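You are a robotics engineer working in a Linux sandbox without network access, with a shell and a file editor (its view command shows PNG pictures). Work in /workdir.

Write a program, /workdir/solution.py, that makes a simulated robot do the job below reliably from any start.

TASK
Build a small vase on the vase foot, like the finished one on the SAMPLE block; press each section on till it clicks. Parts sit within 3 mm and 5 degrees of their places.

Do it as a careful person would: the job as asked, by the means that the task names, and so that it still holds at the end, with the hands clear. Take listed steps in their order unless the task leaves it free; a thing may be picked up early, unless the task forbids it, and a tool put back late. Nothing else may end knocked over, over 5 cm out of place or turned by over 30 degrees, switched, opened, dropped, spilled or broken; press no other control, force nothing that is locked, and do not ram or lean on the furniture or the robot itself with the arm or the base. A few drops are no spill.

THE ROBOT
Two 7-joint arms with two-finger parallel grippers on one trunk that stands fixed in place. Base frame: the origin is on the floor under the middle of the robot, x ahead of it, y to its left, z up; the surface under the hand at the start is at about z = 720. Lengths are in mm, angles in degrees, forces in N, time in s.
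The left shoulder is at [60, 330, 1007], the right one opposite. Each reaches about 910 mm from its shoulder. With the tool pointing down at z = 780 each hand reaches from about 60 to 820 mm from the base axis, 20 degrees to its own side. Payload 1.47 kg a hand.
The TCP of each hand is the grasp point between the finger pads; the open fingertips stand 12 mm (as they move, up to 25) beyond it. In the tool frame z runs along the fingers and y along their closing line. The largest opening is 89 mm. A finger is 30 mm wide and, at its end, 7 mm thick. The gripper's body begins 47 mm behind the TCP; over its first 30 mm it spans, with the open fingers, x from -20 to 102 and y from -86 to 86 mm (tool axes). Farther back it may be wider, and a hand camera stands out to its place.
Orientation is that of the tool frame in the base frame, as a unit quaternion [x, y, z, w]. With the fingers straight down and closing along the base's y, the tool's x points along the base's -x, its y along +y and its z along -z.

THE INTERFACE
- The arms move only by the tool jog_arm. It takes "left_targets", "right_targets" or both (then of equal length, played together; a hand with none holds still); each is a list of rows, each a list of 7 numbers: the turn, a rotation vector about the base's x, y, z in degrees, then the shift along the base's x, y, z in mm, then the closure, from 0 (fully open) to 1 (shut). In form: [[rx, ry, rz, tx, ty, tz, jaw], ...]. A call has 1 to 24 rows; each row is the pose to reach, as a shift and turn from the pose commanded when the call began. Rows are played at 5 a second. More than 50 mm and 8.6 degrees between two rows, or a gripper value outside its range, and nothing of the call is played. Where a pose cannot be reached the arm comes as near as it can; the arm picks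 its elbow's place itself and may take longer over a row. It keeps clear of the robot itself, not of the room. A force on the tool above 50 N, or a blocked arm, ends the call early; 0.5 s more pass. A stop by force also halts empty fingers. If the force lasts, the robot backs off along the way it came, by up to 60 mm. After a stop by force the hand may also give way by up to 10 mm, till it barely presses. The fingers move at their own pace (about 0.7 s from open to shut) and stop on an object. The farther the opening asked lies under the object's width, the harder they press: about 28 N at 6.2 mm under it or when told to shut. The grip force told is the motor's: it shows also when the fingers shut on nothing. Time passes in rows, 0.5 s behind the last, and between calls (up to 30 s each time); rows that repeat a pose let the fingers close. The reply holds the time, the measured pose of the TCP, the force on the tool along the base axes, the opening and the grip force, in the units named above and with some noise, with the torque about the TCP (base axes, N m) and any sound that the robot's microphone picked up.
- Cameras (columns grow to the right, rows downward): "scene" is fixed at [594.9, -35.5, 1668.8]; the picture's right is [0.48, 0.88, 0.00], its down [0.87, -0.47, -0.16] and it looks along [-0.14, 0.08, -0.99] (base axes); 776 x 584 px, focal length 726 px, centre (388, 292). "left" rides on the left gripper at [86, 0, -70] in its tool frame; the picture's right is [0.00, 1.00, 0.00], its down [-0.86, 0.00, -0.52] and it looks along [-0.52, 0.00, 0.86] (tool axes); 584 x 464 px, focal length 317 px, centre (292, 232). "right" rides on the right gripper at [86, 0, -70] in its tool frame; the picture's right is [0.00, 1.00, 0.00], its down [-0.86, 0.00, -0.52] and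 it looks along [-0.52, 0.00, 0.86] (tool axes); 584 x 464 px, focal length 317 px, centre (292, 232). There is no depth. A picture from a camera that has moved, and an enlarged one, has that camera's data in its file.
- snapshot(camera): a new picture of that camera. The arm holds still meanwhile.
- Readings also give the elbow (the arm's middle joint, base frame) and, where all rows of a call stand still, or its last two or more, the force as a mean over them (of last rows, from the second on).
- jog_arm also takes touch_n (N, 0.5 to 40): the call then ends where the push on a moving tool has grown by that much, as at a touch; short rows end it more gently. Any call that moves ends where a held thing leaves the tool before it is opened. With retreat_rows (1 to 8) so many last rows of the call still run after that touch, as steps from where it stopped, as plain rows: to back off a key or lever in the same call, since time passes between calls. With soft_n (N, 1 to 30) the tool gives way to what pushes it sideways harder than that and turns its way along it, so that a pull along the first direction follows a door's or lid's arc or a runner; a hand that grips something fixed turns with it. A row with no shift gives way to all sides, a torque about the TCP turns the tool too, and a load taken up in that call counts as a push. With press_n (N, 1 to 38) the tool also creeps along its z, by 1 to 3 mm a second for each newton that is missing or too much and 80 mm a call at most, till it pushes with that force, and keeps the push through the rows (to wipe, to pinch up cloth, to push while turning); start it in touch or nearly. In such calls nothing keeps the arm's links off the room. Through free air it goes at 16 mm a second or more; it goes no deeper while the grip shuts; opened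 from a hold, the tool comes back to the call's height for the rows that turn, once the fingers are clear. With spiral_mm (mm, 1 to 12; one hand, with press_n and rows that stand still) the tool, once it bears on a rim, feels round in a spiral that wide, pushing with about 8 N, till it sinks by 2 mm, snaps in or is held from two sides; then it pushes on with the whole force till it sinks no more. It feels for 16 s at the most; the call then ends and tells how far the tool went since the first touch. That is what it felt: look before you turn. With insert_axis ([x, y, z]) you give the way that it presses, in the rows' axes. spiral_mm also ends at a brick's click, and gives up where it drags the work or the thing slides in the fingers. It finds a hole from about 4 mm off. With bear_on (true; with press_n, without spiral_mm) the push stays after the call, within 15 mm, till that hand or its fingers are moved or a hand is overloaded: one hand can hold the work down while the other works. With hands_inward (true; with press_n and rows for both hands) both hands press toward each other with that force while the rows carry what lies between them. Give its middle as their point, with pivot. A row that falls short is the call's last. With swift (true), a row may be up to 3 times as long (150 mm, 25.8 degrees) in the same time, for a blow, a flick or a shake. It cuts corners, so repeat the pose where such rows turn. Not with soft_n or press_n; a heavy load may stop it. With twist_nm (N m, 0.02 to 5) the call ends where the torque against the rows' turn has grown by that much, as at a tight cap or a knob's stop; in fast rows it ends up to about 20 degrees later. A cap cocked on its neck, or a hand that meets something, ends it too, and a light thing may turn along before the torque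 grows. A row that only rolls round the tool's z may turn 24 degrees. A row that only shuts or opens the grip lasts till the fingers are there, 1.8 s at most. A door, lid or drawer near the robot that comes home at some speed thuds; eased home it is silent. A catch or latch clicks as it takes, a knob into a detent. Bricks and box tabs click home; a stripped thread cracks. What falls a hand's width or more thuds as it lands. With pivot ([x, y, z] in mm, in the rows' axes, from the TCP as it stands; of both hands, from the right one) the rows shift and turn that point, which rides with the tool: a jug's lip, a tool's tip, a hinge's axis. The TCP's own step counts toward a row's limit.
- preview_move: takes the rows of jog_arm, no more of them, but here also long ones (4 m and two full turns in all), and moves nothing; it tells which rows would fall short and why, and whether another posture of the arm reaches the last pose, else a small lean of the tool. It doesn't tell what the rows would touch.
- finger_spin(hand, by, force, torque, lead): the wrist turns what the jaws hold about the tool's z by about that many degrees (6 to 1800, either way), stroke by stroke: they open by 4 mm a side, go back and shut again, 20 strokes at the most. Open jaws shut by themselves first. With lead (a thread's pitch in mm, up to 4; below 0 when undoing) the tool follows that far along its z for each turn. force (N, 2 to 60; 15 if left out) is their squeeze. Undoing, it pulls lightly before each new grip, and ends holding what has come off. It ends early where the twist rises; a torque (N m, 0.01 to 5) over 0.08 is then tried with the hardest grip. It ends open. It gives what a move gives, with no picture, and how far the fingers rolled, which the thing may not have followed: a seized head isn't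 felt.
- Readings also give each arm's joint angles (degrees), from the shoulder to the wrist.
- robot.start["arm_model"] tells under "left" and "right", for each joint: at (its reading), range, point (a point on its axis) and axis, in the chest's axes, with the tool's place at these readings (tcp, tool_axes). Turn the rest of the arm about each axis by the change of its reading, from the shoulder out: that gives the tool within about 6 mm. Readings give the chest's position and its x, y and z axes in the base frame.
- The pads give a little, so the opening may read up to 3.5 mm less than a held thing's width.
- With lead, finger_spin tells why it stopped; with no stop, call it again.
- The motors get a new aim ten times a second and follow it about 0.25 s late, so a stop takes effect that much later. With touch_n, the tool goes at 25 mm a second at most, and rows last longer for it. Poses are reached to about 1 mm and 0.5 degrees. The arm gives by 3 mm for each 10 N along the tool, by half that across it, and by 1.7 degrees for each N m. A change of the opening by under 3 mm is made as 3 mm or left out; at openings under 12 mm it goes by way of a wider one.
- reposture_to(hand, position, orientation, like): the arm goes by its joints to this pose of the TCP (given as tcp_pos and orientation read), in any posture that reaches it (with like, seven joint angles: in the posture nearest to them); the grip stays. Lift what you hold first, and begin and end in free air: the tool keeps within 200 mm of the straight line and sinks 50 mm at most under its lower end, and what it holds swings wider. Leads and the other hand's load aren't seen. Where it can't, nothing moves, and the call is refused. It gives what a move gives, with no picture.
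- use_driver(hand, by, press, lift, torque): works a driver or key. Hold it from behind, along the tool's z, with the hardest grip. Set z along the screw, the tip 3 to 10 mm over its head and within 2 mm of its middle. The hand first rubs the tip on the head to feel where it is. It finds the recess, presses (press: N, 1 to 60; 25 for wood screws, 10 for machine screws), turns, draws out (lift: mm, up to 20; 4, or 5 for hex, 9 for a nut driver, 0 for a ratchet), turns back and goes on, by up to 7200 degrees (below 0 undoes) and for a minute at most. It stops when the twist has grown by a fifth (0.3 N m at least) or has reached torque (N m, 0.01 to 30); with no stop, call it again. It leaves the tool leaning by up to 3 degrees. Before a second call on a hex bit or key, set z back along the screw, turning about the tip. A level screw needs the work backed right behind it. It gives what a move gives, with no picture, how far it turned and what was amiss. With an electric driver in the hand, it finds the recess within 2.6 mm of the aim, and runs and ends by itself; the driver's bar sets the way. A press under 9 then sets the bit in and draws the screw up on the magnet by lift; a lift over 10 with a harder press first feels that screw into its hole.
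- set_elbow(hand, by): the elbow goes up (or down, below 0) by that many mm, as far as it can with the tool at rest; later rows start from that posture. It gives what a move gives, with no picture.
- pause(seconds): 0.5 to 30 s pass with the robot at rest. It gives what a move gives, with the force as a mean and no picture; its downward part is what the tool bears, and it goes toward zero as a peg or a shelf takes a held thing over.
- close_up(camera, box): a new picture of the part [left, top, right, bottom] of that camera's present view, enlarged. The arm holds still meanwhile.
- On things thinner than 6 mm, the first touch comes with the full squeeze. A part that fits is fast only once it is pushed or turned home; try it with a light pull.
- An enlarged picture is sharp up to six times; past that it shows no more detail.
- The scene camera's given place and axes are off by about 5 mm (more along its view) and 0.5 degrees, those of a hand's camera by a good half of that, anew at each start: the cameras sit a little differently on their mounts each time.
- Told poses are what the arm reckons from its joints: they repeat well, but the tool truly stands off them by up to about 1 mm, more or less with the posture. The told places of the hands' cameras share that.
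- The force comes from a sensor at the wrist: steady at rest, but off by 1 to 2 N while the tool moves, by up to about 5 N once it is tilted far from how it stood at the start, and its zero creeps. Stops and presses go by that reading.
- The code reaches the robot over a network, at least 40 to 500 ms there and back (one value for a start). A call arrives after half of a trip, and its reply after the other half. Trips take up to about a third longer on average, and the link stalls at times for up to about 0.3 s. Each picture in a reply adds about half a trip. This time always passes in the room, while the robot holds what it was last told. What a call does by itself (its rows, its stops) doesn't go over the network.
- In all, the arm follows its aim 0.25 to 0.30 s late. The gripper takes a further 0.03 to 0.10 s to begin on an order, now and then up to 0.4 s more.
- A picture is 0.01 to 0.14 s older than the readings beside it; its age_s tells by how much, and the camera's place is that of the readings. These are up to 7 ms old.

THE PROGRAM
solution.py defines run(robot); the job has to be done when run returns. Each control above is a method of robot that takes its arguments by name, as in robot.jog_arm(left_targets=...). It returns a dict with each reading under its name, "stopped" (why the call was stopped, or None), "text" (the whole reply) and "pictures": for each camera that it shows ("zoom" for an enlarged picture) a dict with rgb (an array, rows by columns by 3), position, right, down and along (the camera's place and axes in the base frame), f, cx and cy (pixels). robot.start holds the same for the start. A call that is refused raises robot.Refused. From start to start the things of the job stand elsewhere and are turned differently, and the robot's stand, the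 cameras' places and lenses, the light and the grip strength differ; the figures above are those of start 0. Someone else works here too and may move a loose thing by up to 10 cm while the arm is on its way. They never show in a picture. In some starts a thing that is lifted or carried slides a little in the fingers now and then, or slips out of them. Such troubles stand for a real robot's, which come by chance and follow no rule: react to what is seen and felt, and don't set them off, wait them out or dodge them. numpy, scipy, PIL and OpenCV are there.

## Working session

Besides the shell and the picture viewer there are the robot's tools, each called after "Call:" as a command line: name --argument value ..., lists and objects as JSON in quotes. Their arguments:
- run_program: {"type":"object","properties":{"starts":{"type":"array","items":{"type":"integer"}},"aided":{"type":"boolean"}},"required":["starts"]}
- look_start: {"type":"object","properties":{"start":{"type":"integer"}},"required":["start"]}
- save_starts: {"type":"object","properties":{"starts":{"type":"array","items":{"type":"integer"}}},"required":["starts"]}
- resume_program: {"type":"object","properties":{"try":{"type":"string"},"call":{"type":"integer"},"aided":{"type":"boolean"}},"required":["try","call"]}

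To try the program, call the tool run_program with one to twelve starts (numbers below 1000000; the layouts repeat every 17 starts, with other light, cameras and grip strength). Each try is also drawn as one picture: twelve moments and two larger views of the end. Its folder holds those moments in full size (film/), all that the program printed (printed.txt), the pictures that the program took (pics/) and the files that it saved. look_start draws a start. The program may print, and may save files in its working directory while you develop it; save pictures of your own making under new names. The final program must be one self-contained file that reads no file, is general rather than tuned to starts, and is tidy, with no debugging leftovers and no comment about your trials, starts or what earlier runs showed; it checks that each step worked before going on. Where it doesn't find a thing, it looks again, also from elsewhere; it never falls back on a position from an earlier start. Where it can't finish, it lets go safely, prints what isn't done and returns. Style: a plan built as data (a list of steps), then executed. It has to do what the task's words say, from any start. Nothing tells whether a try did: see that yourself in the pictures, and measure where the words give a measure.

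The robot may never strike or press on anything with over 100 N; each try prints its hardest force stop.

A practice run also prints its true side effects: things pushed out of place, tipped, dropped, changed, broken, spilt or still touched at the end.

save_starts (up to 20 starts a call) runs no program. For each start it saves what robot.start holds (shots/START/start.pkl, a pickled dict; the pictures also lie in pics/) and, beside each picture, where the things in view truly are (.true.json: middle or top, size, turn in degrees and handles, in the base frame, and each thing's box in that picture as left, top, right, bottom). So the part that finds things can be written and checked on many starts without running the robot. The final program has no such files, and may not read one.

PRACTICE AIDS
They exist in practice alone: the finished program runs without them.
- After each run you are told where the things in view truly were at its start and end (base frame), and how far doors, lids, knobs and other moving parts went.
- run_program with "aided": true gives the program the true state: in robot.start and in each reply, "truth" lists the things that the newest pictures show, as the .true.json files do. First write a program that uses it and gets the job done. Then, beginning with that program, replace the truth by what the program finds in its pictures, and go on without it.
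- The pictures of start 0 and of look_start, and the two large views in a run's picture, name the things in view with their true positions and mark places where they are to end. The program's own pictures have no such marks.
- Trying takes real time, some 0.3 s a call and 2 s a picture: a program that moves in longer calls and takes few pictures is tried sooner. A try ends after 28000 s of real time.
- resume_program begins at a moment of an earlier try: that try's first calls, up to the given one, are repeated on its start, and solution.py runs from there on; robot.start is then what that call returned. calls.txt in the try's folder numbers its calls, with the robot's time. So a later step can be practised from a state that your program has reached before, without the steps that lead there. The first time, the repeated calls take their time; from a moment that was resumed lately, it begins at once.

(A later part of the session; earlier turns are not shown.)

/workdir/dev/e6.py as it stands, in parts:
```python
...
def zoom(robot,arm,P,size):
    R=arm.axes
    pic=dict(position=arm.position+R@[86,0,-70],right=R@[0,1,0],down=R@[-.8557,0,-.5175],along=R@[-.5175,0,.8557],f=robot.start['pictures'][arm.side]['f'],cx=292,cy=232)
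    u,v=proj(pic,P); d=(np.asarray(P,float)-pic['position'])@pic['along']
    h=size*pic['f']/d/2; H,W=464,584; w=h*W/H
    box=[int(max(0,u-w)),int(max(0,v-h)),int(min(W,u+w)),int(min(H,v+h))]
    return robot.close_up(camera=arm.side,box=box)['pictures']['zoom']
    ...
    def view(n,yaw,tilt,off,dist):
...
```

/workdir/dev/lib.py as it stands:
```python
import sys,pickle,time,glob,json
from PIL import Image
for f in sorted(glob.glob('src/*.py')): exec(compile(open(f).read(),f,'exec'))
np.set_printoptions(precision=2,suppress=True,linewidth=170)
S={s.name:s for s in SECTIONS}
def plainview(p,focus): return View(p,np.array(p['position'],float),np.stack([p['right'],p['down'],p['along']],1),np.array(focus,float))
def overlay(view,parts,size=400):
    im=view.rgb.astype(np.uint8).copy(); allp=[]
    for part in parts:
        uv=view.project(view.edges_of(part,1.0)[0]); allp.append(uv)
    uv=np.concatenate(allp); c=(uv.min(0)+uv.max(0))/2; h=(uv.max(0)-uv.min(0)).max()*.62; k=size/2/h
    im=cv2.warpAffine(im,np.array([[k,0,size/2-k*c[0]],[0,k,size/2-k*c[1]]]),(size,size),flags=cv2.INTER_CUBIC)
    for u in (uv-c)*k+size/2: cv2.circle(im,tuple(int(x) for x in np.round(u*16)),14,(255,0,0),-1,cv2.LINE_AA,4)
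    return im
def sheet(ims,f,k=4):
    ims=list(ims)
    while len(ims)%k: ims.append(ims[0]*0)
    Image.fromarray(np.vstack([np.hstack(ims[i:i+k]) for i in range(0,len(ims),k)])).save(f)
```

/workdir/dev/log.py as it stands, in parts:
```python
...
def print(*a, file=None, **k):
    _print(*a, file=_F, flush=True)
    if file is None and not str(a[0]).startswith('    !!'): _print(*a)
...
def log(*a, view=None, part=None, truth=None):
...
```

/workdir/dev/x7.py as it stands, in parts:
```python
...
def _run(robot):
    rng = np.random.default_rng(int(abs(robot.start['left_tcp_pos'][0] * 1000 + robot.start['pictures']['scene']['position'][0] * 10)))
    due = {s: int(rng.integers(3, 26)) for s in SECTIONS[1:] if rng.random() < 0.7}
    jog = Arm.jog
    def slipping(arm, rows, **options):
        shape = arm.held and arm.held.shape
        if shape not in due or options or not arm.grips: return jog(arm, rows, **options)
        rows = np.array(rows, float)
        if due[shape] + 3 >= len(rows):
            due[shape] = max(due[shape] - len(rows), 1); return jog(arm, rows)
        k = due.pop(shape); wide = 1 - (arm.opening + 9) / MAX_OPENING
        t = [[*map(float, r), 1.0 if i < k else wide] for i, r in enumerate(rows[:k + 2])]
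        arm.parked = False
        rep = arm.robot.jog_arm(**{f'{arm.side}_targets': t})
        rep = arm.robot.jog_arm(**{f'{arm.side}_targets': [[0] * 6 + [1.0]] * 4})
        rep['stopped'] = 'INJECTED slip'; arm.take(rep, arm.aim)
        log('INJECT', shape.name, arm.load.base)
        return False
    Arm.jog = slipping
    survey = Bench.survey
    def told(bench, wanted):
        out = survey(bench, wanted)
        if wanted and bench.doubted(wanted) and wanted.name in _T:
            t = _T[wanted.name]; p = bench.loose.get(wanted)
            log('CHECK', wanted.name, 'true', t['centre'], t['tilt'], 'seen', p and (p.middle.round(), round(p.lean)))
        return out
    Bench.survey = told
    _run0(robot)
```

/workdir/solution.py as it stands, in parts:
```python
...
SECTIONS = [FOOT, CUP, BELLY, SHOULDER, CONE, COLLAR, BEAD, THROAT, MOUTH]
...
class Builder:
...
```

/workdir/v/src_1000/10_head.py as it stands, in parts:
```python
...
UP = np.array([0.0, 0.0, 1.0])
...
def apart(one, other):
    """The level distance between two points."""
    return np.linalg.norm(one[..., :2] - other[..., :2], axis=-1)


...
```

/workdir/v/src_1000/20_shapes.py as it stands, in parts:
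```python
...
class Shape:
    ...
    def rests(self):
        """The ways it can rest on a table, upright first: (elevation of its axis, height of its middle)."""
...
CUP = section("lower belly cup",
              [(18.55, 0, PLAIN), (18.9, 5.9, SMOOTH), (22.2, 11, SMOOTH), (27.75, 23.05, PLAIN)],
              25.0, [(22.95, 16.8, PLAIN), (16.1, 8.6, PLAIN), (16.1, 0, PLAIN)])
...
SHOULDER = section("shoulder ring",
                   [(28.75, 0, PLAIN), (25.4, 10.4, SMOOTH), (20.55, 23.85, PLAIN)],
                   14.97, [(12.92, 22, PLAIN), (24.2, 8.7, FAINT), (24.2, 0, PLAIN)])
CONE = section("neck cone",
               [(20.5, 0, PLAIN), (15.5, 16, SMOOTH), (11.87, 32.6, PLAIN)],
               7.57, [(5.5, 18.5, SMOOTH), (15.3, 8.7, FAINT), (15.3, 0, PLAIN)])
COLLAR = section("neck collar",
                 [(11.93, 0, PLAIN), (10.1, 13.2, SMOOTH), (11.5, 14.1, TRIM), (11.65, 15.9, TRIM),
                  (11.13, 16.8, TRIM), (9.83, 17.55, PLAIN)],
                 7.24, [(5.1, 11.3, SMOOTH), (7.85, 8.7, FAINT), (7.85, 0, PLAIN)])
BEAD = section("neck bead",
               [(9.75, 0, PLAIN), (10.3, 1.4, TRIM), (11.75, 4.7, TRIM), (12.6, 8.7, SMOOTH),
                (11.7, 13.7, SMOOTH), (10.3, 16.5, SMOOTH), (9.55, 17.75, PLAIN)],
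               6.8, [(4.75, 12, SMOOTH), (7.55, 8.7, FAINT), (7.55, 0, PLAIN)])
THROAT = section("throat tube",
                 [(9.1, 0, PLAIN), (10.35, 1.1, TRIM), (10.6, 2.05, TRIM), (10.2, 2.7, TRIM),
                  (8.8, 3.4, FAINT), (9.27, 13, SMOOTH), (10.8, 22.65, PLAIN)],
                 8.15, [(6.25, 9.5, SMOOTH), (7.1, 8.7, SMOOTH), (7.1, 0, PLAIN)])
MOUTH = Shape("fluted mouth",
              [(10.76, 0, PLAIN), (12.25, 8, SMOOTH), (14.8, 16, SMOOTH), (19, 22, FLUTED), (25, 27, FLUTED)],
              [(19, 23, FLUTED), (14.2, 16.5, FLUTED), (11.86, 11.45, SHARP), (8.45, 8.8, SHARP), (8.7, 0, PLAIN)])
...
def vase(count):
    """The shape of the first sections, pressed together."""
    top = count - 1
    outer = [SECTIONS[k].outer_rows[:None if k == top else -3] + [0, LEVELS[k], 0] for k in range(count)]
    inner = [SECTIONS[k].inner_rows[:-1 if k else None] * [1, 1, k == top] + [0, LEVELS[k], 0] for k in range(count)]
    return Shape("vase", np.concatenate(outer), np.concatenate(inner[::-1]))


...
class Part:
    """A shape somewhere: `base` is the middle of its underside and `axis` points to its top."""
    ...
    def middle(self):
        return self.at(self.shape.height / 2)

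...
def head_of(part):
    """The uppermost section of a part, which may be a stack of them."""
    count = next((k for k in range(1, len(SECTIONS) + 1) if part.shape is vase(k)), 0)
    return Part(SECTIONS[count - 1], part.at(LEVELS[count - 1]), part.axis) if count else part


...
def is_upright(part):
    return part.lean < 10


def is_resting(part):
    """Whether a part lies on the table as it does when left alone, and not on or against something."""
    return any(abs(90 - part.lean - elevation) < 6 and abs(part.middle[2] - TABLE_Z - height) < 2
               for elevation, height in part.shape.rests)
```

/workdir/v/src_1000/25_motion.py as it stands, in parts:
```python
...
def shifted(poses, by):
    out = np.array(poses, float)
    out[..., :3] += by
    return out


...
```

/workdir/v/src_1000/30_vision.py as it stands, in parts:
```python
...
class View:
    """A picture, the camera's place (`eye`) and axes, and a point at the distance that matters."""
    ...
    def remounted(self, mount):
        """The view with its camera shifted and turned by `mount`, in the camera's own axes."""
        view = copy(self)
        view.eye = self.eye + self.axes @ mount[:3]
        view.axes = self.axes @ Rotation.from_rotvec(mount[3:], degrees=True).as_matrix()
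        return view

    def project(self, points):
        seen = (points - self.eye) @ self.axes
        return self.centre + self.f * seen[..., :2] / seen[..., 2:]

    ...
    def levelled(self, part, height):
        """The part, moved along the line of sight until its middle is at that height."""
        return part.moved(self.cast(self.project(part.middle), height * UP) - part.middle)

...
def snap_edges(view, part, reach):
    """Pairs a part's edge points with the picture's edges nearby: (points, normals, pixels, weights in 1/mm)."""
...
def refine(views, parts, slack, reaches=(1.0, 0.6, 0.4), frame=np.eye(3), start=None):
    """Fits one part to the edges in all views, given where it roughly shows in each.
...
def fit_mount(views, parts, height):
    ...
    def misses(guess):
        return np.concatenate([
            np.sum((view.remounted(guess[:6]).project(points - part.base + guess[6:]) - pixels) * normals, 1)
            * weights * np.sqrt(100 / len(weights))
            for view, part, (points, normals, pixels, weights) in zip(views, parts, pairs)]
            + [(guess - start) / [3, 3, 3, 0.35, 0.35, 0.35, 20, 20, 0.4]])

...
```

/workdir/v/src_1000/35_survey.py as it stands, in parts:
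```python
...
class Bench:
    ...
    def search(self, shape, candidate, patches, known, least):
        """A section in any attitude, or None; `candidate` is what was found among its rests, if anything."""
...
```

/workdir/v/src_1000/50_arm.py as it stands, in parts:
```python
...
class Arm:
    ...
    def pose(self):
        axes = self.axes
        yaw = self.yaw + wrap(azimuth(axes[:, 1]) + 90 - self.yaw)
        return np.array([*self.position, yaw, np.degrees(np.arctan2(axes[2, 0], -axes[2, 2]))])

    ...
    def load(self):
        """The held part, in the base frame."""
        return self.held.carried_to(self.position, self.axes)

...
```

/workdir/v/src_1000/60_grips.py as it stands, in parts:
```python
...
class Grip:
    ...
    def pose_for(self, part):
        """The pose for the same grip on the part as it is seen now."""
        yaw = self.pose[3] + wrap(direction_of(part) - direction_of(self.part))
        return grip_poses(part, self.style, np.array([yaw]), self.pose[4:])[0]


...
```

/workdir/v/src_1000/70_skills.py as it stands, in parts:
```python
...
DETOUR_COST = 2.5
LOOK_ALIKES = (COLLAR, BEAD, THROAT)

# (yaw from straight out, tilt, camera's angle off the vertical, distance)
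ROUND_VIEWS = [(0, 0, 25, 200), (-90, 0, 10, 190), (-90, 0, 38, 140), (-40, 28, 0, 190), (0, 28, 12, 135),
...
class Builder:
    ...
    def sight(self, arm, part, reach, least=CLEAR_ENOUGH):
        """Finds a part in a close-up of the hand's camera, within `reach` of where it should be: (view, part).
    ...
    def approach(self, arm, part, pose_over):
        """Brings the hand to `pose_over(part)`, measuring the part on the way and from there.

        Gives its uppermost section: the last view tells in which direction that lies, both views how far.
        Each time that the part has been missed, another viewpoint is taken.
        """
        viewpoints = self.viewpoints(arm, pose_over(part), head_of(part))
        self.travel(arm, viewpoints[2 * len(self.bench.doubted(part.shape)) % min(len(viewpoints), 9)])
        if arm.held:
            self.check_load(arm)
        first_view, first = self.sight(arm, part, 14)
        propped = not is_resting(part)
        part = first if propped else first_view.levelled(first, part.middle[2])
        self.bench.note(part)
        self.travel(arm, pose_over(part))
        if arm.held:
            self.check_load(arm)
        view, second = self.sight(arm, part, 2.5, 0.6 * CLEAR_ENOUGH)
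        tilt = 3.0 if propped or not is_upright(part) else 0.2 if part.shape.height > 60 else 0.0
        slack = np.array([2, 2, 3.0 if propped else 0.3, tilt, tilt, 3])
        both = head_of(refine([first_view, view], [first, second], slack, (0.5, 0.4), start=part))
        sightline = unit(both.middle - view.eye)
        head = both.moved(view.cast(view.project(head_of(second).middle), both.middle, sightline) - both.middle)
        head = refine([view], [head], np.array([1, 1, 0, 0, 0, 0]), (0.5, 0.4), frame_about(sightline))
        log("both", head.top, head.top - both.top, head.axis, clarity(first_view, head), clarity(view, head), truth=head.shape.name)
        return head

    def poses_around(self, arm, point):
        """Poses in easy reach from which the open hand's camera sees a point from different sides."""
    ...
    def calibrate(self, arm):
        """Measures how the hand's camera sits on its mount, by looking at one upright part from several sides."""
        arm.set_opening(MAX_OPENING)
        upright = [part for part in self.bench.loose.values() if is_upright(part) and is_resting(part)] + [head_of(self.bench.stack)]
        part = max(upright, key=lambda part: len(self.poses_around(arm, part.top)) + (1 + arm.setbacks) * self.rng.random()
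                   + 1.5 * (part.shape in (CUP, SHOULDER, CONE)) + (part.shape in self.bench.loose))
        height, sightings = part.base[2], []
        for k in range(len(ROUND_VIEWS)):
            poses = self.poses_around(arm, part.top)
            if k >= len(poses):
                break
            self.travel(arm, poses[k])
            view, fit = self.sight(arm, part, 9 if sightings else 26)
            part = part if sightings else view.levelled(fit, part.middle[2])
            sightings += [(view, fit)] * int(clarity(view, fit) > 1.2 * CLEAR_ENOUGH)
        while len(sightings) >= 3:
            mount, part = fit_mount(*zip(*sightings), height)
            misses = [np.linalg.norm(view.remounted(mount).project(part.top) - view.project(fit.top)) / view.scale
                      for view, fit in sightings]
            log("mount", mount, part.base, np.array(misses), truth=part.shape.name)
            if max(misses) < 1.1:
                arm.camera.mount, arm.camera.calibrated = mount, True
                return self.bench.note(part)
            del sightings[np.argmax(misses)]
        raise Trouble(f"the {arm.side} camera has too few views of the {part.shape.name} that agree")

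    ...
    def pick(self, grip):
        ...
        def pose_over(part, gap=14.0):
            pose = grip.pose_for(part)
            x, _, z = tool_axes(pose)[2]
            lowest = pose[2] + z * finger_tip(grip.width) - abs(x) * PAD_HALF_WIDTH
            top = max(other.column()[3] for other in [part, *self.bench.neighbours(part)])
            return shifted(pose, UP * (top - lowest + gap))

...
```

```bash
cd /workdir && grep -B7 -A7 "vase is not where" runs/024_start52/log.txt | grep -vE "found|stack [0-9]|survey" | sed -E 's/ +/ /g' | cut -c1-150; grep -B4 -A2 "not where" runs/024_start49/log.txt runs/024_start54/log.txt runs/024_start56/log.txt runs/024_start57/log.txt -h | grep -vE "found|stack [0-9]|survey" | sed -E 's/ +/ /g' | cut -c1-150; grep -B8 -A12 "snap, pop" runs/024_start54/log.txt | cut -c1-130
```

```text
[462s c253] sight neck bead [365.6 489.77 717.74] [-1.13 -0.5 -2.26] 0.57 [] #48
[462s c253] both [366.48 490.21 744.84] [ 0.01 0.03 -0.01] [0. 0. 1.] 0.51 0.54
[466s c255] down [0.12 0.39 0.25] [ 0.3 -0.4 0.2] None
[468s c256] grip 13.3 13.6 [0.72 0.49 1.25] [ 0.9 -0.1 2.4] 28.3
[470s c257] yaw -39.73 [413.4 36.3 931.71 -39.73 0.56]
[476s c260] load [-0.74 -0.02 1.14] [-0.01 0.02 0. ] 0.34 [(0.55)] 13.3 #49
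[476s c261] sight neck collar [412.86 37.52 719.64] [ 0.1 0.64 -0.36] 0.21 [] #50
put on the neck bead: the vase is not where it seemed to be
[476s c261] ===== put on the neck bead 1
[476s c261] recover 13.3 [367.2 74.7 941.4] [366.06 75.51 895.84]
[479s c262] set down 3.22 [377.29 183.54 765.73 -24.81 0. ]
[489s c265] put [ 0.31 -0.14 -2.13] [ 0.5 -0.4 0.1] stopped in row 18 (left hand): the force on the tool changed by as much as was asked; the commande
--
[636s c340] sight fluted mouth [438.28 562.51 716.82] [-1.25 -0.68 -3.18] 0.54 [] #64
[636s c340] both [439.68 563.35 745.92] [ 0.19 0.17 -0.18] [0. 0. 1.] 0.49 0.48
[641s c342] down [-0.18 0.25 0.4 ] [ 0.5 -0.1 0.1] None
[642s c343] grip 48.3 50.0 [-0.18 0.15 0.6 ] [0.5 0. 0.1] 28.4
[644s c344] yaw -39.71 [412.64 37.19 963.48 -39.71 -0.19]
[655s c347] load [-2.36 0.19 1.69] [0.01 0.02 0. ] 0.23 [(0.49)] 48.3 #65
[655s c348] sight throat tube [413.78 37.93 718.09] [ 1.1 0.82 -1.91] 0.24 [] #66
put on the fluted mouth: the vase is not where it seemed to be
[655s c348] ===== put on the fluted mouth 1
[655s c348] recover 48.3 [366.6 75.5 974.1] [364.66 76.99 936.95]
[658s c349] set down 2.41 [392.52 203.69 757.32 -20.87 0. ]
[669s c352] put [-0.32 -0.39 -3.42] [ 0.5 -0.2 -0.1] stopped in row 19 (left hand): the force on the tool changed by as much as was asked; the command
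[563s c334] choose 0.51 ('right', ([539.99, 59.71, 754.88, 39.07, 0. ])) -1.99 None
[571s c336] sight fluted mouth [549.94 49.93 717.51] [ 9.95 -9.78 -2.49] 0.04 [] #65
put on the fluted mouth: the fluted mouth is not where it seemed to be
[571s c336] ===== put on the fluted mouth 1
--
[11s c14] choose 2.04 ('right', ([339.33, 97.22, 766.13, 56.82, 0. ])) -0.46 None
[34s c18] sight shoulder ring [437.18 186.52 718.33] [ 6.32 1.82 -1.67] 0.55 [] #1
[38s c20] sight shoulder ring [430.49 185.01 718.25] [-7.11 -2.08 -1.75] 0.54 [] #2
[40s c22] sight shoulder ring [442.93 187.2 710.72] [ 5.33 0.11 -9.28] 0.02 [] #3
put on the lower belly cup: the shoulder ring is not where it seemed to be
[40s c22] ===== put on the lower belly cup 1
--
[366s c238] choose 2.15 ('left', ([482.4 , 190.8 , 763.17, -18.24, 0. ])) -0.35 None
[377s c240] sight neck bead [484.03 189.25 719.78] [ 1.64 -1.56 -0.22] 0.55 [0.23] #43
[379s c242] sight neck bead [482.29 192.36 719.62] [-1.78 3.11 -0.38] 0.03 [] #44
put on the neck bead: the neck bead is not where it seemed to be
[379s c242] ===== put on the neck bead 1
--
[402s c243] choose 4.86 ('left', ([ 588.83, -146.87, 765.94, -57. , 12. ])) 2.36 None
[416s c246] sight neck bead [ 587.11 -161.38 720. ] [ -0.52 -16.36 -0. ] 0.0 [0.01] #47
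put on the neck bead: the neck bead is not where it seemed to be
[416s c246] ===== put on the neck bead 1
[439s c242] both [335.78 202.75 857.16] [-0.03  0.08  0.03] [0. 0. 1.] 0.43 0.31
[442s c243] over [-0.44 -0.52  0.28] [0.1 0.2 0.1] [-18.1 -37.9  41.3 153.7  27.9  59.8 -23.1]
[446s c244] entered 6.52 [ 0.16 -0.02 -9.02] [-1.   0.2  0.4] True None
[446s c244] ===== press home the neck collar 0
[446s c244]   press [0. 0. 0.] [-1.   0.2  0.4] None 14.1
[448s c245]   press [ 0.5 -0.1 -0.1] [-2.   0.3  6.5] None 14.1
[449s c246]   press [ 1.1 -0.7 -0.3] [-3.3  1.4 14.2] None 14.1
[451s c247]   press [ 0.9 -0.6 -0.5] [-3.4  1.2 17.6] None 14.1
    !! c248 jog_arm snap, pop None
[452s c248]   press [ 0.9 -0.5 -1.4] [-3.7  1.7 22.5] snap, pop 14.1
[454s c249]   press [ 1.1 -0.5 -1.4] [-3.9  1.4 23.9] None 14.1
[455s c250]   press [ 1.3 -0.5 -1.4] [-4.5  0.9 27.6] None 14.1
[457s c251]   press [ 0.9 -0.6 -1.5] [-4.   2.  30.8] None 14.1
[458s c252]   press [ 1.  -0.7 -1.6] [-5.2  2.4 35.7] None 14.1
[460s c253]   press [ 1.3 -0.7 -1.7] [-7.1  3.4 42.7] None 14.1
[462s c254] eased [-0.1  0.1 -1.8] [0.2 0.1 0.6]
[466s c256] ===== put on the neck bead 0
[470s c259]    stack 0.94
[470s c262]    found fluted mouth 1.55 0.0
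[470s c262]    found neck bead 1.25 0.0
[470s c262]    found throat tube 1.13 85.71
[470s c262] survey [] {'fluted mouth': (([301., 387., 734.]), 0), 'neck bead': (([344., 504., 733.]), 0), 'throat tube': (([419., 
```

```bash
cd /workdir && cat > v/st3.py <<'EOF'
exec(open('dev/lib.py').read())
import re
for f in sorted(sum([glob.glob(f'runs/{n}_*/log.txt') for n in sys.argv[1:]],[])):
    L=open(f).read().split('\n'); side=None; cal={}; zs={'left':[],'right':[]}; last=[]
    for l in L:
        A=[np.array(x.split(),float) for x in re.findall(r'\[([-\d\. e]*)\]',l)]
        if '] choose ' in l:
            m=re.findall(r"'(left|right)'",l)
            side=m[-1] if m else side; last=[]; first=True
        if '] sight ' in l:
            name=re.search(r'sight (.*?) \[',l)[1]; last.append((name,A[0][2]-720))
        if '] mount ' in l: cal[side]=(last[-1][0],A[0],A[1][2]-720,len(A[2]),A[2].max())
        if '] down ' in l and 'tube' not in last[-1][0]: zs[side].append(f'{last[-1][0].split()[-1][:4]}{last[-2][1]:+.1f}/{last[-1][1]:+.1f}')
    for s in cal: print(f[14:16],s[0],cal[s][0].split()[-2][:4],cal[s][0].split()[-1],cal[s][1],f'z{cal[s][2]:+.1f} n{cal[s][3]} m{cal[s][4]:.1f}',*zs[s])
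EOF
python v/st3.py 024
```

```text
47 r bell cup [-2.29  0.98 -1.03 -0.22 -0.18  0.41] z+0.0 n8 m0.3 cup-0.0/-0.1 ring-0.1/-0.0 cone+0.1/+0.3 coll+0.5/+0.6 bead+0.1/-0.0 mout-0.1/-0.7
47 l neck cone [-0.4  -1.14 -4.18  0.18  0.51 -0.3 ] z-0.6 n8 m0.9 ring-1.5/-2.2 ring-1.0/-1.4
48 l bell cup [ 1.19 -0.58 -0.83 -0.    0.1  -0.28] z-0.0 n8 m0.2 cup+0.3/+0.2 ring+0.3/+0.3 ring-0.1/-0.0 cone+0.4/+0.2 coll+0.5/+0.6 bead+0.3/+0.6 mout-0.0/+0.1
49 l bell cup [ 3.95  0.06  1.13  0.03 -0.09  0.28] z+0.3 n8 m0.4 cup+0.1/-0.0 ring-0.3/-0.2 bead-0.4/+0.4
49 r shou ring [-1.23  2.23 -0.37 -0.06  0.17  0.21] z+0.0 n8 m0.2 ring-0.1/+0.7 cone+0.7/+0.4 coll+0.1/-0.1 mout-0.8/-0.8
50 r shou ring [-0.31 -2.13 -5.44 -0.22  0.39 -0.34] z-0.0 n8 m1.1 cup-0.6/-0.8 ring+0.1/-0.4 ring-0.1/+0.1 cone+0.1/+0.2 coll+0.2/+0.3 bead-0.3/+0.0 mout-0.5/-0.6
51 l shou ring [-0.78  0.57 -3.61 -0.19  0.    0.22] z+0.1 n8 m0.5 cup+0.6/-0.4 ring-0.1/+0.2 ring-0.4/+0.3 cone+0.3/-0.2 coll+0.1/-0.2 bead-0.4/-0.1 mout-0.9/-0.6
51 r flut mouth [-1.82  1.83  2.63 -0.18  0.15  0.06] z-0.6 n7 m0.6
52 r shou ring [ 1.98 -1.57 -1.48 -0.16 -0.19 -0.25] z-0.3 n8 m0.5 cup-0.5/-0.1 ring-0.5/-0.4 ring-0.4/-0.2 cone+0.3/+0.8 coll-0.3/-0.7 bead-0.4/-0.1 mout-0.8/-0.6
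52 l flut mouth [ 3.14  0.08  2.43  0.95 -0.83  0.16] z-1.9 n8 m1.0 bead-1.9/-2.3 mout-2.4/-3.2
53 r shou ring [ 0.08  0.4  -4.22 -0.02  0.3   0.2 ] z-0.2 n8 m0.3 cup-0.2/-0.4 ring-0.2/-0.2 ring+0.1/-0.0 cone+0.4/+0.2 cone+19.7/+19.9 coll+0.2/+0.0
53 l flut mouth [-1.18 -4.9  -3.23 -0.27  0.57 -0.26] z+0.1 n8 m0.6 bead-1.8/-1.3 mout+0.1/-0.7
54 r shou ring [-3.84  0.43 -0.46 -0.04 -0.25 -0.22] z-0.3 n8 m0.4 cup+0.0/-0.0 ring-0.5/-1.1 cone-1.2/-2.1
54 l shou ring [ 1.27  2.79 -1.03  0.12 -0.15  0.25] z-0.6 n8 m0.3 ring-0.8/-0.5 coll-0.8/-0.4 bead-0.8/-0.6 mout-1.4/-1.4
55 r bell cup [ 2.34 -0.73 -0.96 -0.11  0.54 -0.13] z-0.1 n8 m0.3 cup-0.1/-0.2 ring-0.5/-0.4 ring-0.3/+0.0 cone-0.1/+0.2 coll-0.5/+0.1 bead-0.3/+0.2 mout-1.3/-0.8
55 l flut mouth [ 0.72  1.95  4.23  0.02  0.04 -0.25] z-0.2 n5 m0.3
56 l bell cup [-1.52 -0.3   4.55  0.28  0.03  0.04] z-0.4 n8 m0.3 cup-0.1/-0.3 ring-0.3/-0.2 ring-0.5/-0.0 cone-0.1/+0.2 coll-0.4/+0.1 mout-0.6/-0.5
56 r flut mouth [ 2.33  0.65  1.41 -0.23  0.31 -0.2 ] z+0.1 n6 m0.3 bead+0.4/+1.4 mout-0.1/-0.2
57 l bell cup [-2.39  0.03 -2.18  0.16  0.11  0.15] z-0.4 n8 m0.2 cup+0.1/-0.0 ring+0.0/+0.3 cone+0.9/+0.6 coll+0.5/+0.9 mout-0.6/-0.4
57 r shou ring [ 2.99 -1.11 -0.77  0.07  0.09  0.11] z+0.3 n8 m0.3 ring+0.3/+0.3 bead+0.2/+0.8
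58 l bell cup [-1.13  1.38 -4.34  0.28 -0.19  0.03] z-0.2 n8 m0.6 cup-0.2/+0.0 ring-0.7/-0.3 cone-0.4/-0.7 bead-1.1/-0.2 mout-0.9/-1.2
58 r shou ring [-0.2   0.74  1.4  -0.12 -0.03  0.35] z-0.1 n8 m0.7 ring-0.8/-0.5 coll+0.0/-0.5
```

```bash
cd /workdir && cat > v/cal.py <<'EOF'
exec(open('dev/lib.py').read())
import re,os
def loadpic(f):
    d=json.load(open(f.replace('.png','.json'))); d['rgb']=np.array(Image.open(f).convert('RGB')); return d
def pairs_of(f,c,name,base,mount):
    v=plainview(loadpic(f.replace('log.txt',f'pics/{c:03d}_zoom.png')),base+[0,0,15]); vm=v.remounted(mount)
    p=refine([vm],[Part(S[name],base)],np.array([3,3,3,0,0,5.0]))
    v.rgb=None; v.fields={}
    return v,p,snap_edges(vm,p,0.4)
out=[]
for f in sorted(glob.glob('runs/024_*/log.txt')):
    L=open(f).read().split('\n'); side=None; cal={}; later={'left':[],'right':[]}; last=[]
    for l in L:
        A=[np.array(x.split(),float) for x in re.findall(r'\[([-\d\. e]*)\]',l)]
        if '] choose ' in l:
            m=re.findall(r"'(left|right)'",l); side=m[-1] if m else side; last=[]
        if '] sight ' in l:
            name=re.search(r'sight (.*?) \[',l)[1]; c=int(re.search(r' c(\d+)\]',l)[1]); sure=float(re.search(r'\] ([-\d\.]+) \[[^\[]*#',l)[1]); last.append((c,name,A[0],sure))
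        if '] mount ' in l: cal[side]=(A[0],[x for x in last if x[3]>0.3])
        if '] down ' in l and 'tube' not in last[-1][1] and abs(last[-1][2][2]-720)<5: later[side].append(last[-2:])
    for s in cal:
        mount,ss=cal[s]
        if not later[s]: continue
        out.append((f[14:16]+s[0],mount,[pairs_of(f,c,n,b,np.zeros(6)) for c,n,b,_ in ss],[[pairs_of(f,c,n,b,mount) for c,n,b,_ in two] for two in later[s]]))
        print(out[-1][0],flush=True)
pickle.dump([(n,m,[(vars(v),p.shape.name,p.base,pr) for v,p,pr in a],[[(vars(v),p.shape.name,p.base,pr) for v,p,pr in two] for two in b]) for n,m,a,b in out],open('data/cal.pkl','wb'))
EOF
timeout 570 python v/cal.py | tr '\n' ' '
cat > v/cal2.py <<'EOF'
exec(open('dev/lib.py').read())
def V(d): v=View.__new__(View); v.__dict__.update(d); return v
D=[(n,m,[(V(v),Part(S[s],b),pr) for v,s,b,pr in a],[[(V(v),Part(S[s],b),pr) for v,s,b,pr in two] for two in bb]) for n,m,a,bb in pickle.load(open('data/cal.pkl','rb'))]
def res(view,part,pr,mount,base):
    points,normals,pixels,weights=pr
    return np.sum((view.remounted(mount).project(points-part.base+base)-pixels)*normals,1)*weights
def fitm(a,w,sz,sr):
    start=np.array([0,0,0,0,0,0,*np.median([p.base for _,p,_ in a],0)[:2],720.])
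    f=lambda g:np.concatenate([res(v,p,pr,g[:6],g[6:])*np.sqrt(w/len(pr[3])) for v,p,pr in a]+[(g-start)/[3,3,3,sr,sr,sr,20,20,sz]])
    return least_squares(f,start).x
def place(v,p,pr,m): return least_squares(lambda b:res(v,p,pr,m,b),p.base,loss='soft_l1',f_scale=.1).x
for w,sz,sr in ((100,.4,.35),(30,.4,.35),(10,.4,.3),(10,.2,.3),(100,.05,.35),(3,.3,.3)):
    Z=[];Lat=[];row=[]
    for n,m,a,b in D:
        g=fitm(a,w,sz,sr); z=[];lat=[]
        for two in b:
            P=[place(v,p,pr,g[:6]) for v,p,pr in two]; z+=[x[2]-720 for x in P]
            Q=[v.remounted(g[:6]).levelled(Part(p.shape,x),720+p.shape.height/2).base for (v,p,pr),x in zip(two,P)]; lat.append(apart(*Q))
        Z.append(np.mean(z)); Lat.append(np.mean(lat)); row.append(f'{n}{np.mean(z):+.1f}/{np.mean(lat):.1f}')
    print(w,sz,sr,'rmsZ',np.sqrt(np.mean(np.square(Z))).round(2),'lat',np.mean(Lat).round(2),*row,flush=True)
EOF
timeout 500 python v/cal2.py
```

```text
Traceback (most recent call last):
  File "/workdir/v/cal.py", line 24, in <module>
    out.append((f[14:16]+s[0],mount,[pairs_of(f,c,n,b,np.zeros(6)) for c,n,b,_ in ss],[[pairs_of(f,c,n,b,mount) for c,n,b,_ in two] for two in later[s]]))
                                     ~~~~~~~~^^^^^^^^^^^^^^^^^^^^^
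  File "/workdir/v/cal.py", line 6, in pairs_of
    v=plainview(loadpic(f.replace('log.txt',f'pics/{c:03d}_zoom.png')),base+[0,0,15]); vm=v.remounted(mount)
                ~~~~~~~^^^^^^^^^^^^^^^^^^^^^^^^^^^^^^^^^^^^^^^^^^^^^^^
  File "/workdir/v/cal.py", line 4, in loadpic
    d=json.load(open(f.replace('.png','.json'))); d['rgb']=np.array(Image.open(f).convert('RGB')); return d
                ~~~~^^^^^^^^^^^^^^^^^^^^^^^^^^^
FileNotFoundError: [Errno 2] No such file or directory: 'runs/024_start47/pics/017_zoom.json'
Traceback (most recent call last):
  File "/workdir/v/cal2.py", line 3, in <module>
    D=[(n,m,[(V(v),Part(S[s],b),pr) for v,s,b,pr in a],[[(V(v),Part(S[s],b),pr) for v,s,b,pr in two] for two in bb]) for n,m,a,bb in pickle.load(open('data/cal.pkl','rb'))]
                                                                                                                                                 ~~~~^^^^^^^^^^^^^^^^^^^^^
FileNotFoundError: [Errno 2] No such file or directory: 'data/cal.pkl'
```

```bash
cd /workdir && ls runs/024_start47/pics | head -60 | tr '\n' ' '; sed -n 1,30p runs/024_start47/calls.txt | tr '\n' ';'; grep -m3 sight runs/024_start47/log.txt
```

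```text
000_left.json 000_left.png 000_right.json 000_right.png 000_scene.json 000_scene.png 007_scene.json 007_scene.png 008_zoom.json 008_zoom.png 009_zoom.json 009_zoom.png 010_zoom.json 010_zoom.png 011_zoom.json 011_zoom.png 012_zoom.json 012_zoom.png 013_zoom.json 013_zoom.png 014_zoom.json 014_zoom.png 015_zoom.json 015_zoom.png 016_zoom.json 016_zoom.png 020_zoom.json 020_zoom.png 023_zoom.json 023_zoom.png 025_zoom.json 025_zoom.png 028_zoom.json 028_zoom.png 030_zoom.json 030_zoom.png 033_zoom.json 033_zoom.png 035_zoom.json 035_zoom.png 039_zoom.json 039_zoom.png 043_scene.json 043_scene.png 044_zoom.json 044_zoom.png 045_zoom.json 045_zoom.png 046_zoom.json 046_zoom.png 047_zoom.json 047_zoom.png 048_zoom.json 048_zoom.png 049_zoom.json 049_zoom.png 050_zoom.json 050_zoom.png 051_zoom.json 051_zoom.png 1 1.3 s jog_arm;2 5.1 s reposture_to;3 6.5 s jog_arm;4 10.7 s reposture_to;5 10.9 s snapshot;6 12.1 s close_up;7 12.4 s close_up;8 12.7 s close_up;9 13.0 s close_up;10 13.3 s close_up;11 13.7 s close_up;12 14.0 s close_up;13 14.3 s close_up;14 14.6 s close_up;15 25.9 s jog_arm;16 29.7 s jog_arm;17 29.9 s close_up;18 34.2 s jog_arm;19 34.4 s close_up;20 36.4 s jog_arm;21 36.5 s close_up;22 39.7 s jog_arm;23 39.9 s close_up;24 44.3 s jog_arm;25 44.5 s close_up;26 47.6 s jog_arm;27 47.8 s close_up;28 49.7 s jog_arm;29 49.9 s close_up;30 55.8 s jog_arm;[30s c17] sight lower belly cup [ 513.38 -210.89  718.76] [ 9.61 -8.59 -1.24] 0.56 [] #1
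[34s c19] sight lower belly cup [ 509.12 -210.5   718.44] [-4.72  0.17 -1.56] 0.57 [] #2
[36s c21] sight lower belly cup [ 508.39 -209.9   717.88] [-5.45  0.77 -2.12] 0.6 [] #3
```

```bash
cd /workdir && python - <<'EOF'
s=open('v/cal.py').read()
s=s.replace("def pairs_of(","""def zoom(f,c):
    calls=[int(l.split()[0]) for l in open(f.replace('log.txt','calls.txt')) if 'close_up' in l]
    return sorted(glob.glob(f.replace('log.txt','pics/*_zoom.png')))[calls.index(c)]
def pairs_of(""").replace("f.replace('log.txt',f'pics/{c:03d}_zoom.png')","zoom(f,c)")
open('v/cal.py','w').write(s)
EOF
timeout 570 python v/cal.py | tr '\n' ' '; timeout 500 python v/cal2.py
```

```text
47r 47l 48l 49l 49r 50r 51l 52r 52l 53r 53l 54r 54l 55r 56l 56r 57l 57r 58l 58r 100 0.4 0.35 rmsZ 1.34 lat 0.74 47r-0.1/0.4 47l-1.9/0.9 48l-1.6/0.8 49l+1.0/0.7 49r-0.2/0.6 50r+0.2/1.1 51l-1.3/0.9 52r-0.7/0.3 52l-2.5/0.7 53r-0.6/0.9 53l-3.5/2.1 54r-0.1/0.3 54l+0.7/0.5 55r-0.5/0.5 56l-0.2/0.4 56r-2.3/1.1 57l+0.1/0.5 57r+0.0/0.3 58l-0.2/0.6 58r-1.1/1.1
30 0.4 0.35 rmsZ 1.28 lat 0.69 47r-0.1/0.3 47l-1.7/0.6 48l-1.3/0.7 49l+0.9/0.7 49r-0.3/0.7 50r-0.2/1.0 51l-1.5/0.9 52r-0.8/0.3 52l-2.0/0.6 53r-0.7/0.9 53l-3.5/2.0 54r-0.1/0.2 54l+0.7/0.5 55r-0.4/0.5 56l+0.0/0.4 56r-2.3/1.0 57l+0.1/0.5 57r-0.0/0.3 58l-0.2/0.6 58r-1.1/1.2
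10 0.4 0.3 rmsZ 1.28 lat 0.67 47r-0.3/0.4 47l-1.8/0.6 48l-1.2/0.7 49l+0.8/0.7 49r-0.4/0.7 50r-0.7/0.8 51l-1.9/0.9 52r-0.9/0.3 52l-1.3/0.3 53r-1.0/0.7 53l-3.7/2.0 54r-0.1/0.2 54l+0.5/0.5 55r-0.4/0.5 56l+0.4/0.5 56r-2.0/0.8 57l+0.1/0.5 57r-0.1/0.3 58l-0.3/0.6 58r-1.1/1.3
10 0.2 0.3 rmsZ 1.24 lat 0.66 47r-0.2/0.4 47l-1.7/0.5 48l-1.1/0.7 49l+0.8/0.7 49r-0.4/0.7 50r-0.7/0.8 51l-1.9/0.9 52r-0.9/0.3 52l-1.0/0.2 53r-0.9/0.8 53l-3.7/2.0 54r-0.1/0.2 54l+0.6/0.5 55r-0.4/0.5 56l+0.4/0.5 56r-1.9/0.8 57l+0.1/0.5 57r-0.2/0.3 58l-0.3/0.6 58r-1.1/1.3
100 0.05 0.35 rmsZ 1.22 lat 0.7 47r-0.1/0.4 47l-1.4/0.8 48l-1.1/0.7 49l+0.8/0.7 49r-0.3/0.6 50r+0.1/1.1 51l-1.3/0.9 52r-0.6/0.4 52l-1.9/0.3 53r-0.3/1.0 53l-3.6/2.1 54r+0.0/0.3 54l+0.8/0.5 55r-0.3/0.5 56l+0.1/0.4 56r-2.2/0.9 57l+0.2/0.5 57r-0.0/0.3 58l-0.0/0.6 58r-1.2/1.1
3 0.3 0.3 rmsZ 1.52 lat 0.68 47r-0.5/0.4 47l-2.7/0.9 48l-1.2/0.7 49l+0.8/0.7 49r-0.5/0.8 50r-1.7/0.7 51l-2.5/0.8 52r-1.2/0.3 52l-0.7/0.2 53r-1.8/0.6 53l-4.0/2.0 54r-0.3/0.2 54l+0.2/0.5 55r-0.6/0.6 56l+1.0/0.7 56r-1.5/0.7 57l-0.2/0.5 57r-0.2/0.3 58l-0.9/0.6 58r-0.9/1.4
```

```bash
cd /workdir && cat >> v/cal2.py <<'EOF'
EOF
cat > v/cal3.py <<'EOF'
s=open('v/cal2.py').read(); exec(s[:s.index('for w,sz')])
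for n,m,a,b in D[:8]:
    g=fitm(a,100,.4,.35); print(n,m,g[:6],g[8]-720,[round(place(v,p,pr,m)[2]-720,1) for two in b for v,p,pr in two][:8], [round(len(pr[3])) for v,p,pr in a][:3])
EOF
python v/cal3.py; cat runs/024_start48/pics/020_zoom.json
```

```text
47r [-2.29  0.98 -1.03 -0.22 -0.18  0.41] [-1.49  1.82 -1.14 -0.07 -0.36  0.27] 0.013249651706701115 [np.float64(-0.9), np.float64(0.6), np.float64(0.5), np.float64(0.1), np.float64(0.3), np.float64(-1.2), np.float64(-0.1), np.float64(-0.8)] [1131, 1206, 1072]
47l [-0.4  -1.14 -4.18  0.18  0.51 -0.3 ] [-0.98 -0.84 -3.62  0.16  0.6  -0.57] -1.0165038603250878 [np.float64(-1.5), np.float64(-2.3), np.float64(-0.9), np.float64(-1.4)] [487, 502, 457]
48l [ 1.19 -0.58 -0.83 -0.    0.1  -0.28] [ 1.14 -0.4  -0.02  0.04  0.13 -0.2 ] -0.5809659544461283 [np.float64(0.4), np.float64(-0.3), np.float64(0.1), np.float64(-1.0), np.float64(-1.2), np.float64(-0.5), np.float64(0.3), np.float64(0.1)] [1093, 1208, 1069]
49l [ 3.95  0.06  1.13  0.03 -0.09  0.28] [ 3.56  0.22  0.6  -0.11 -0.03  0.34] 0.3274745744482743 [np.float64(-0.0), np.float64(-0.2), np.float64(-0.8), np.float64(-0.3), np.float64(3.8), np.float64(-0.1)] [1132, 1214, 1063]
49r [-1.23  2.23 -0.37 -0.06  0.17  0.21] [-0.39  1.82 -0.35 -0.15  0.07  0.17] 0.05444041042073877 [np.float64(-0.0), np.float64(0.6), np.float64(0.4), np.float64(0.2), np.float64(-0.0), np.float64(-0.1), np.float64(-0.7), np.float64(-1.0)] [835, 842, 802]
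50r [-0.31 -2.13 -5.44 -0.22  0.39 -0.34] [ 1.08 -2.51 -6.26 -0.19 -0.13 -0.19] 0.1419406561797132 [np.float64(0.1), np.float64(-1.4), np.float64(-1.3), np.float64(-0.7), np.float64(-0.4), np.float64(-0.3), np.float64(-1.4), np.float64(-0.3)] [844, 841, 805]
51l [-0.78  0.57 -3.61 -0.19  0.    0.22] [-0.54 -1.04 -3.73 -0.56 -0.1   0.19] 0.002187852525821654 [np.float64(2.1), np.float64(0.8), np.float64(-0.7), np.float64(-0.2), np.float64(-0.4), np.float64(0.1), np.float64(-0.1), np.float64(-4.0)] [838, 842, 804]
52r [ 1.98 -1.57 -1.48 -0.16 -0.19 -0.25] [ 1.76 -1.09 -1.54 -0.13 -0.03 -0.13] -0.13470151490844273 [np.float64(-1.1), np.float64(-2.2), np.float64(-2.6), np.float64(0.2), np.float64(-3.3), np.float64(-1.4), np.float64(0.5), np.float64(0.9)] [847, 805, 816]cat: runs/024_start48/pics/020_zoom.json: No such file or directory
```

```bash
cd /workdir && python - <<'EOF'
p='src/30_vision.py'; s=open(p).read()
s=s.replace("* weights * np.sqrt(100 / len(weights))","* weights * np.sqrt(25 / len(weights))")
s=s.replace("[3, 3, 3, 0.35, 0.35, 0.35, 20, 20, 0.4]","[2.5, 2.5, 5, 0.22, 0.22, 0.25, 20, 20, 0.25]")
open(p,'w').write(s)
p='src/70_skills.py'; s=open(p).read()
s=s.replace('''        upright = [part for part in self.bench.loose.values() if is_upright(part) and is_resting(part)] + [head_of(self.bench.stack)]
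        part = max(upright, key=lambda part: len(self.poses_around(arm, part.top)) + (1 + arm.setbacks) * self.rng.random()
                   + 1.5 * (part.shape in (CUP, SHOULDER, CONE)) + (part.shape in self.bench.loose))
''','''        upright = [part for part in (*self.bench.loose.values(), self.bench.stack) if is_upright(part) and is_resting(part)]
        part = max(upright, key=lambda part: len(self.poses_around(arm, part.top)) + TARGET_MERITS.get(part.shape, 0)
                   + (1 + arm.setbacks) * self.rng.random())
''')
s=s.replace("self.sight(arm, part, 9 if sightings else 26)","self.sight(arm, part, 13 if sightings else 26)")
s=s.replace('''LOOK_ALIKES = (COLLAR, BEAD, THROAT)
''','''LOOK_ALIKES = (COLLAR, BEAD, THROAT)
TARGET_MERITS = {CUP: 2.0, SHOULDER: 2.0, CONE: 0.5, MOUTH: -2.0}    # for measuring a camera by
''')
s=s.replace('''        slack = np.array([2, 2, 3.0 if propped else 0.3, tilt, tilt, 3])
''','''        slack = np.array([2, 2, 3.0 if propped else 0.3 if arm.pose[4] > 60 else 1.0, tilt, tilt, 3])
''')
s=s.replace('''        pose = grip.pose_for(part)
        arm.asked_opening, arm.low = grip.opening, True
''','''        pose = shifted(grip.pose_for(part), UP * max(grip.part.middle[2] - part.middle[2], 0) * is_resting(grip.part))
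        arm.asked_opening, arm.low = grip.opening, True
''')
open(p,'w').write(s)
EOF
grep -n "def is_resting" -A5 src/20_shapes.py; python - <<'EOF'
import os; os.chdir('/workdir')
exec(open('dev/lib.py').read())
for k in range(1,10): print(k, vase(k).rests[:1], is_resting(Part(vase(k),np.array([0,0,720.]))))
EOF
```

```text
218:def is_resting(part):
219-    """Whether a part lies on the table as it does when left alone, and not on or against something."""
220-    return any(abs(90 - part.lean - elevation) < 6 and abs(part.middle[2] - TABLE_Z - height) < 2
221-               for elevation, height in part.shape.rests)
222-
223-
1 [(np.float64(90.0), np.float64(16.9))] True
2 [(np.float64(90.0), np.float64(28.5))] True
3 [(np.float64(90.0), np.float64(40.425))] True
4 [(np.float64(90.0), np.float64(52.425))] True
5 [(np.float64(90.0), np.float64(68.8))] True
6 [(np.float64(90.0), np.float64(77.65))] True
7 [(np.float64(90.0), np.float64(86.6))] True
8 [(np.float64(90.0), np.float64(98.0))] True
9 [(np.float64(90.0), np.float64(107.57499999999999))] True
```

```bash
cd /workdir && cat > dev/x9.py <<'EOF'

_run2 = _run
def _run(robot):
    for k in range(2, 9): TARGET_MERITS[vase(k)] = 5
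    due = SECTIONS[3 + int(robot.start['left_tcp_pos'][0] * 10) % 5]
    take_up = Builder.take_up
    def other(b, shape):
        if shape is due and sum(a.camera.calibrated for a in b.arms.values()) == 1:
            for a in b.arms.values(): a.setbacks = 2 * a.camera.calibrated
        return take_up(b, shape)
    Builder.take_up = other
    _run2(robot)
EOF
sed -i 's/rng.random() < 0.7/rng.random() < 0.45/' dev/x7.py
cat src/*.py dev/log.py dev/x7.py dev/x9.py > solution.py; python -c "import ast;ast.parse(open('solution.py').read())"
```

```text
(no output)
```

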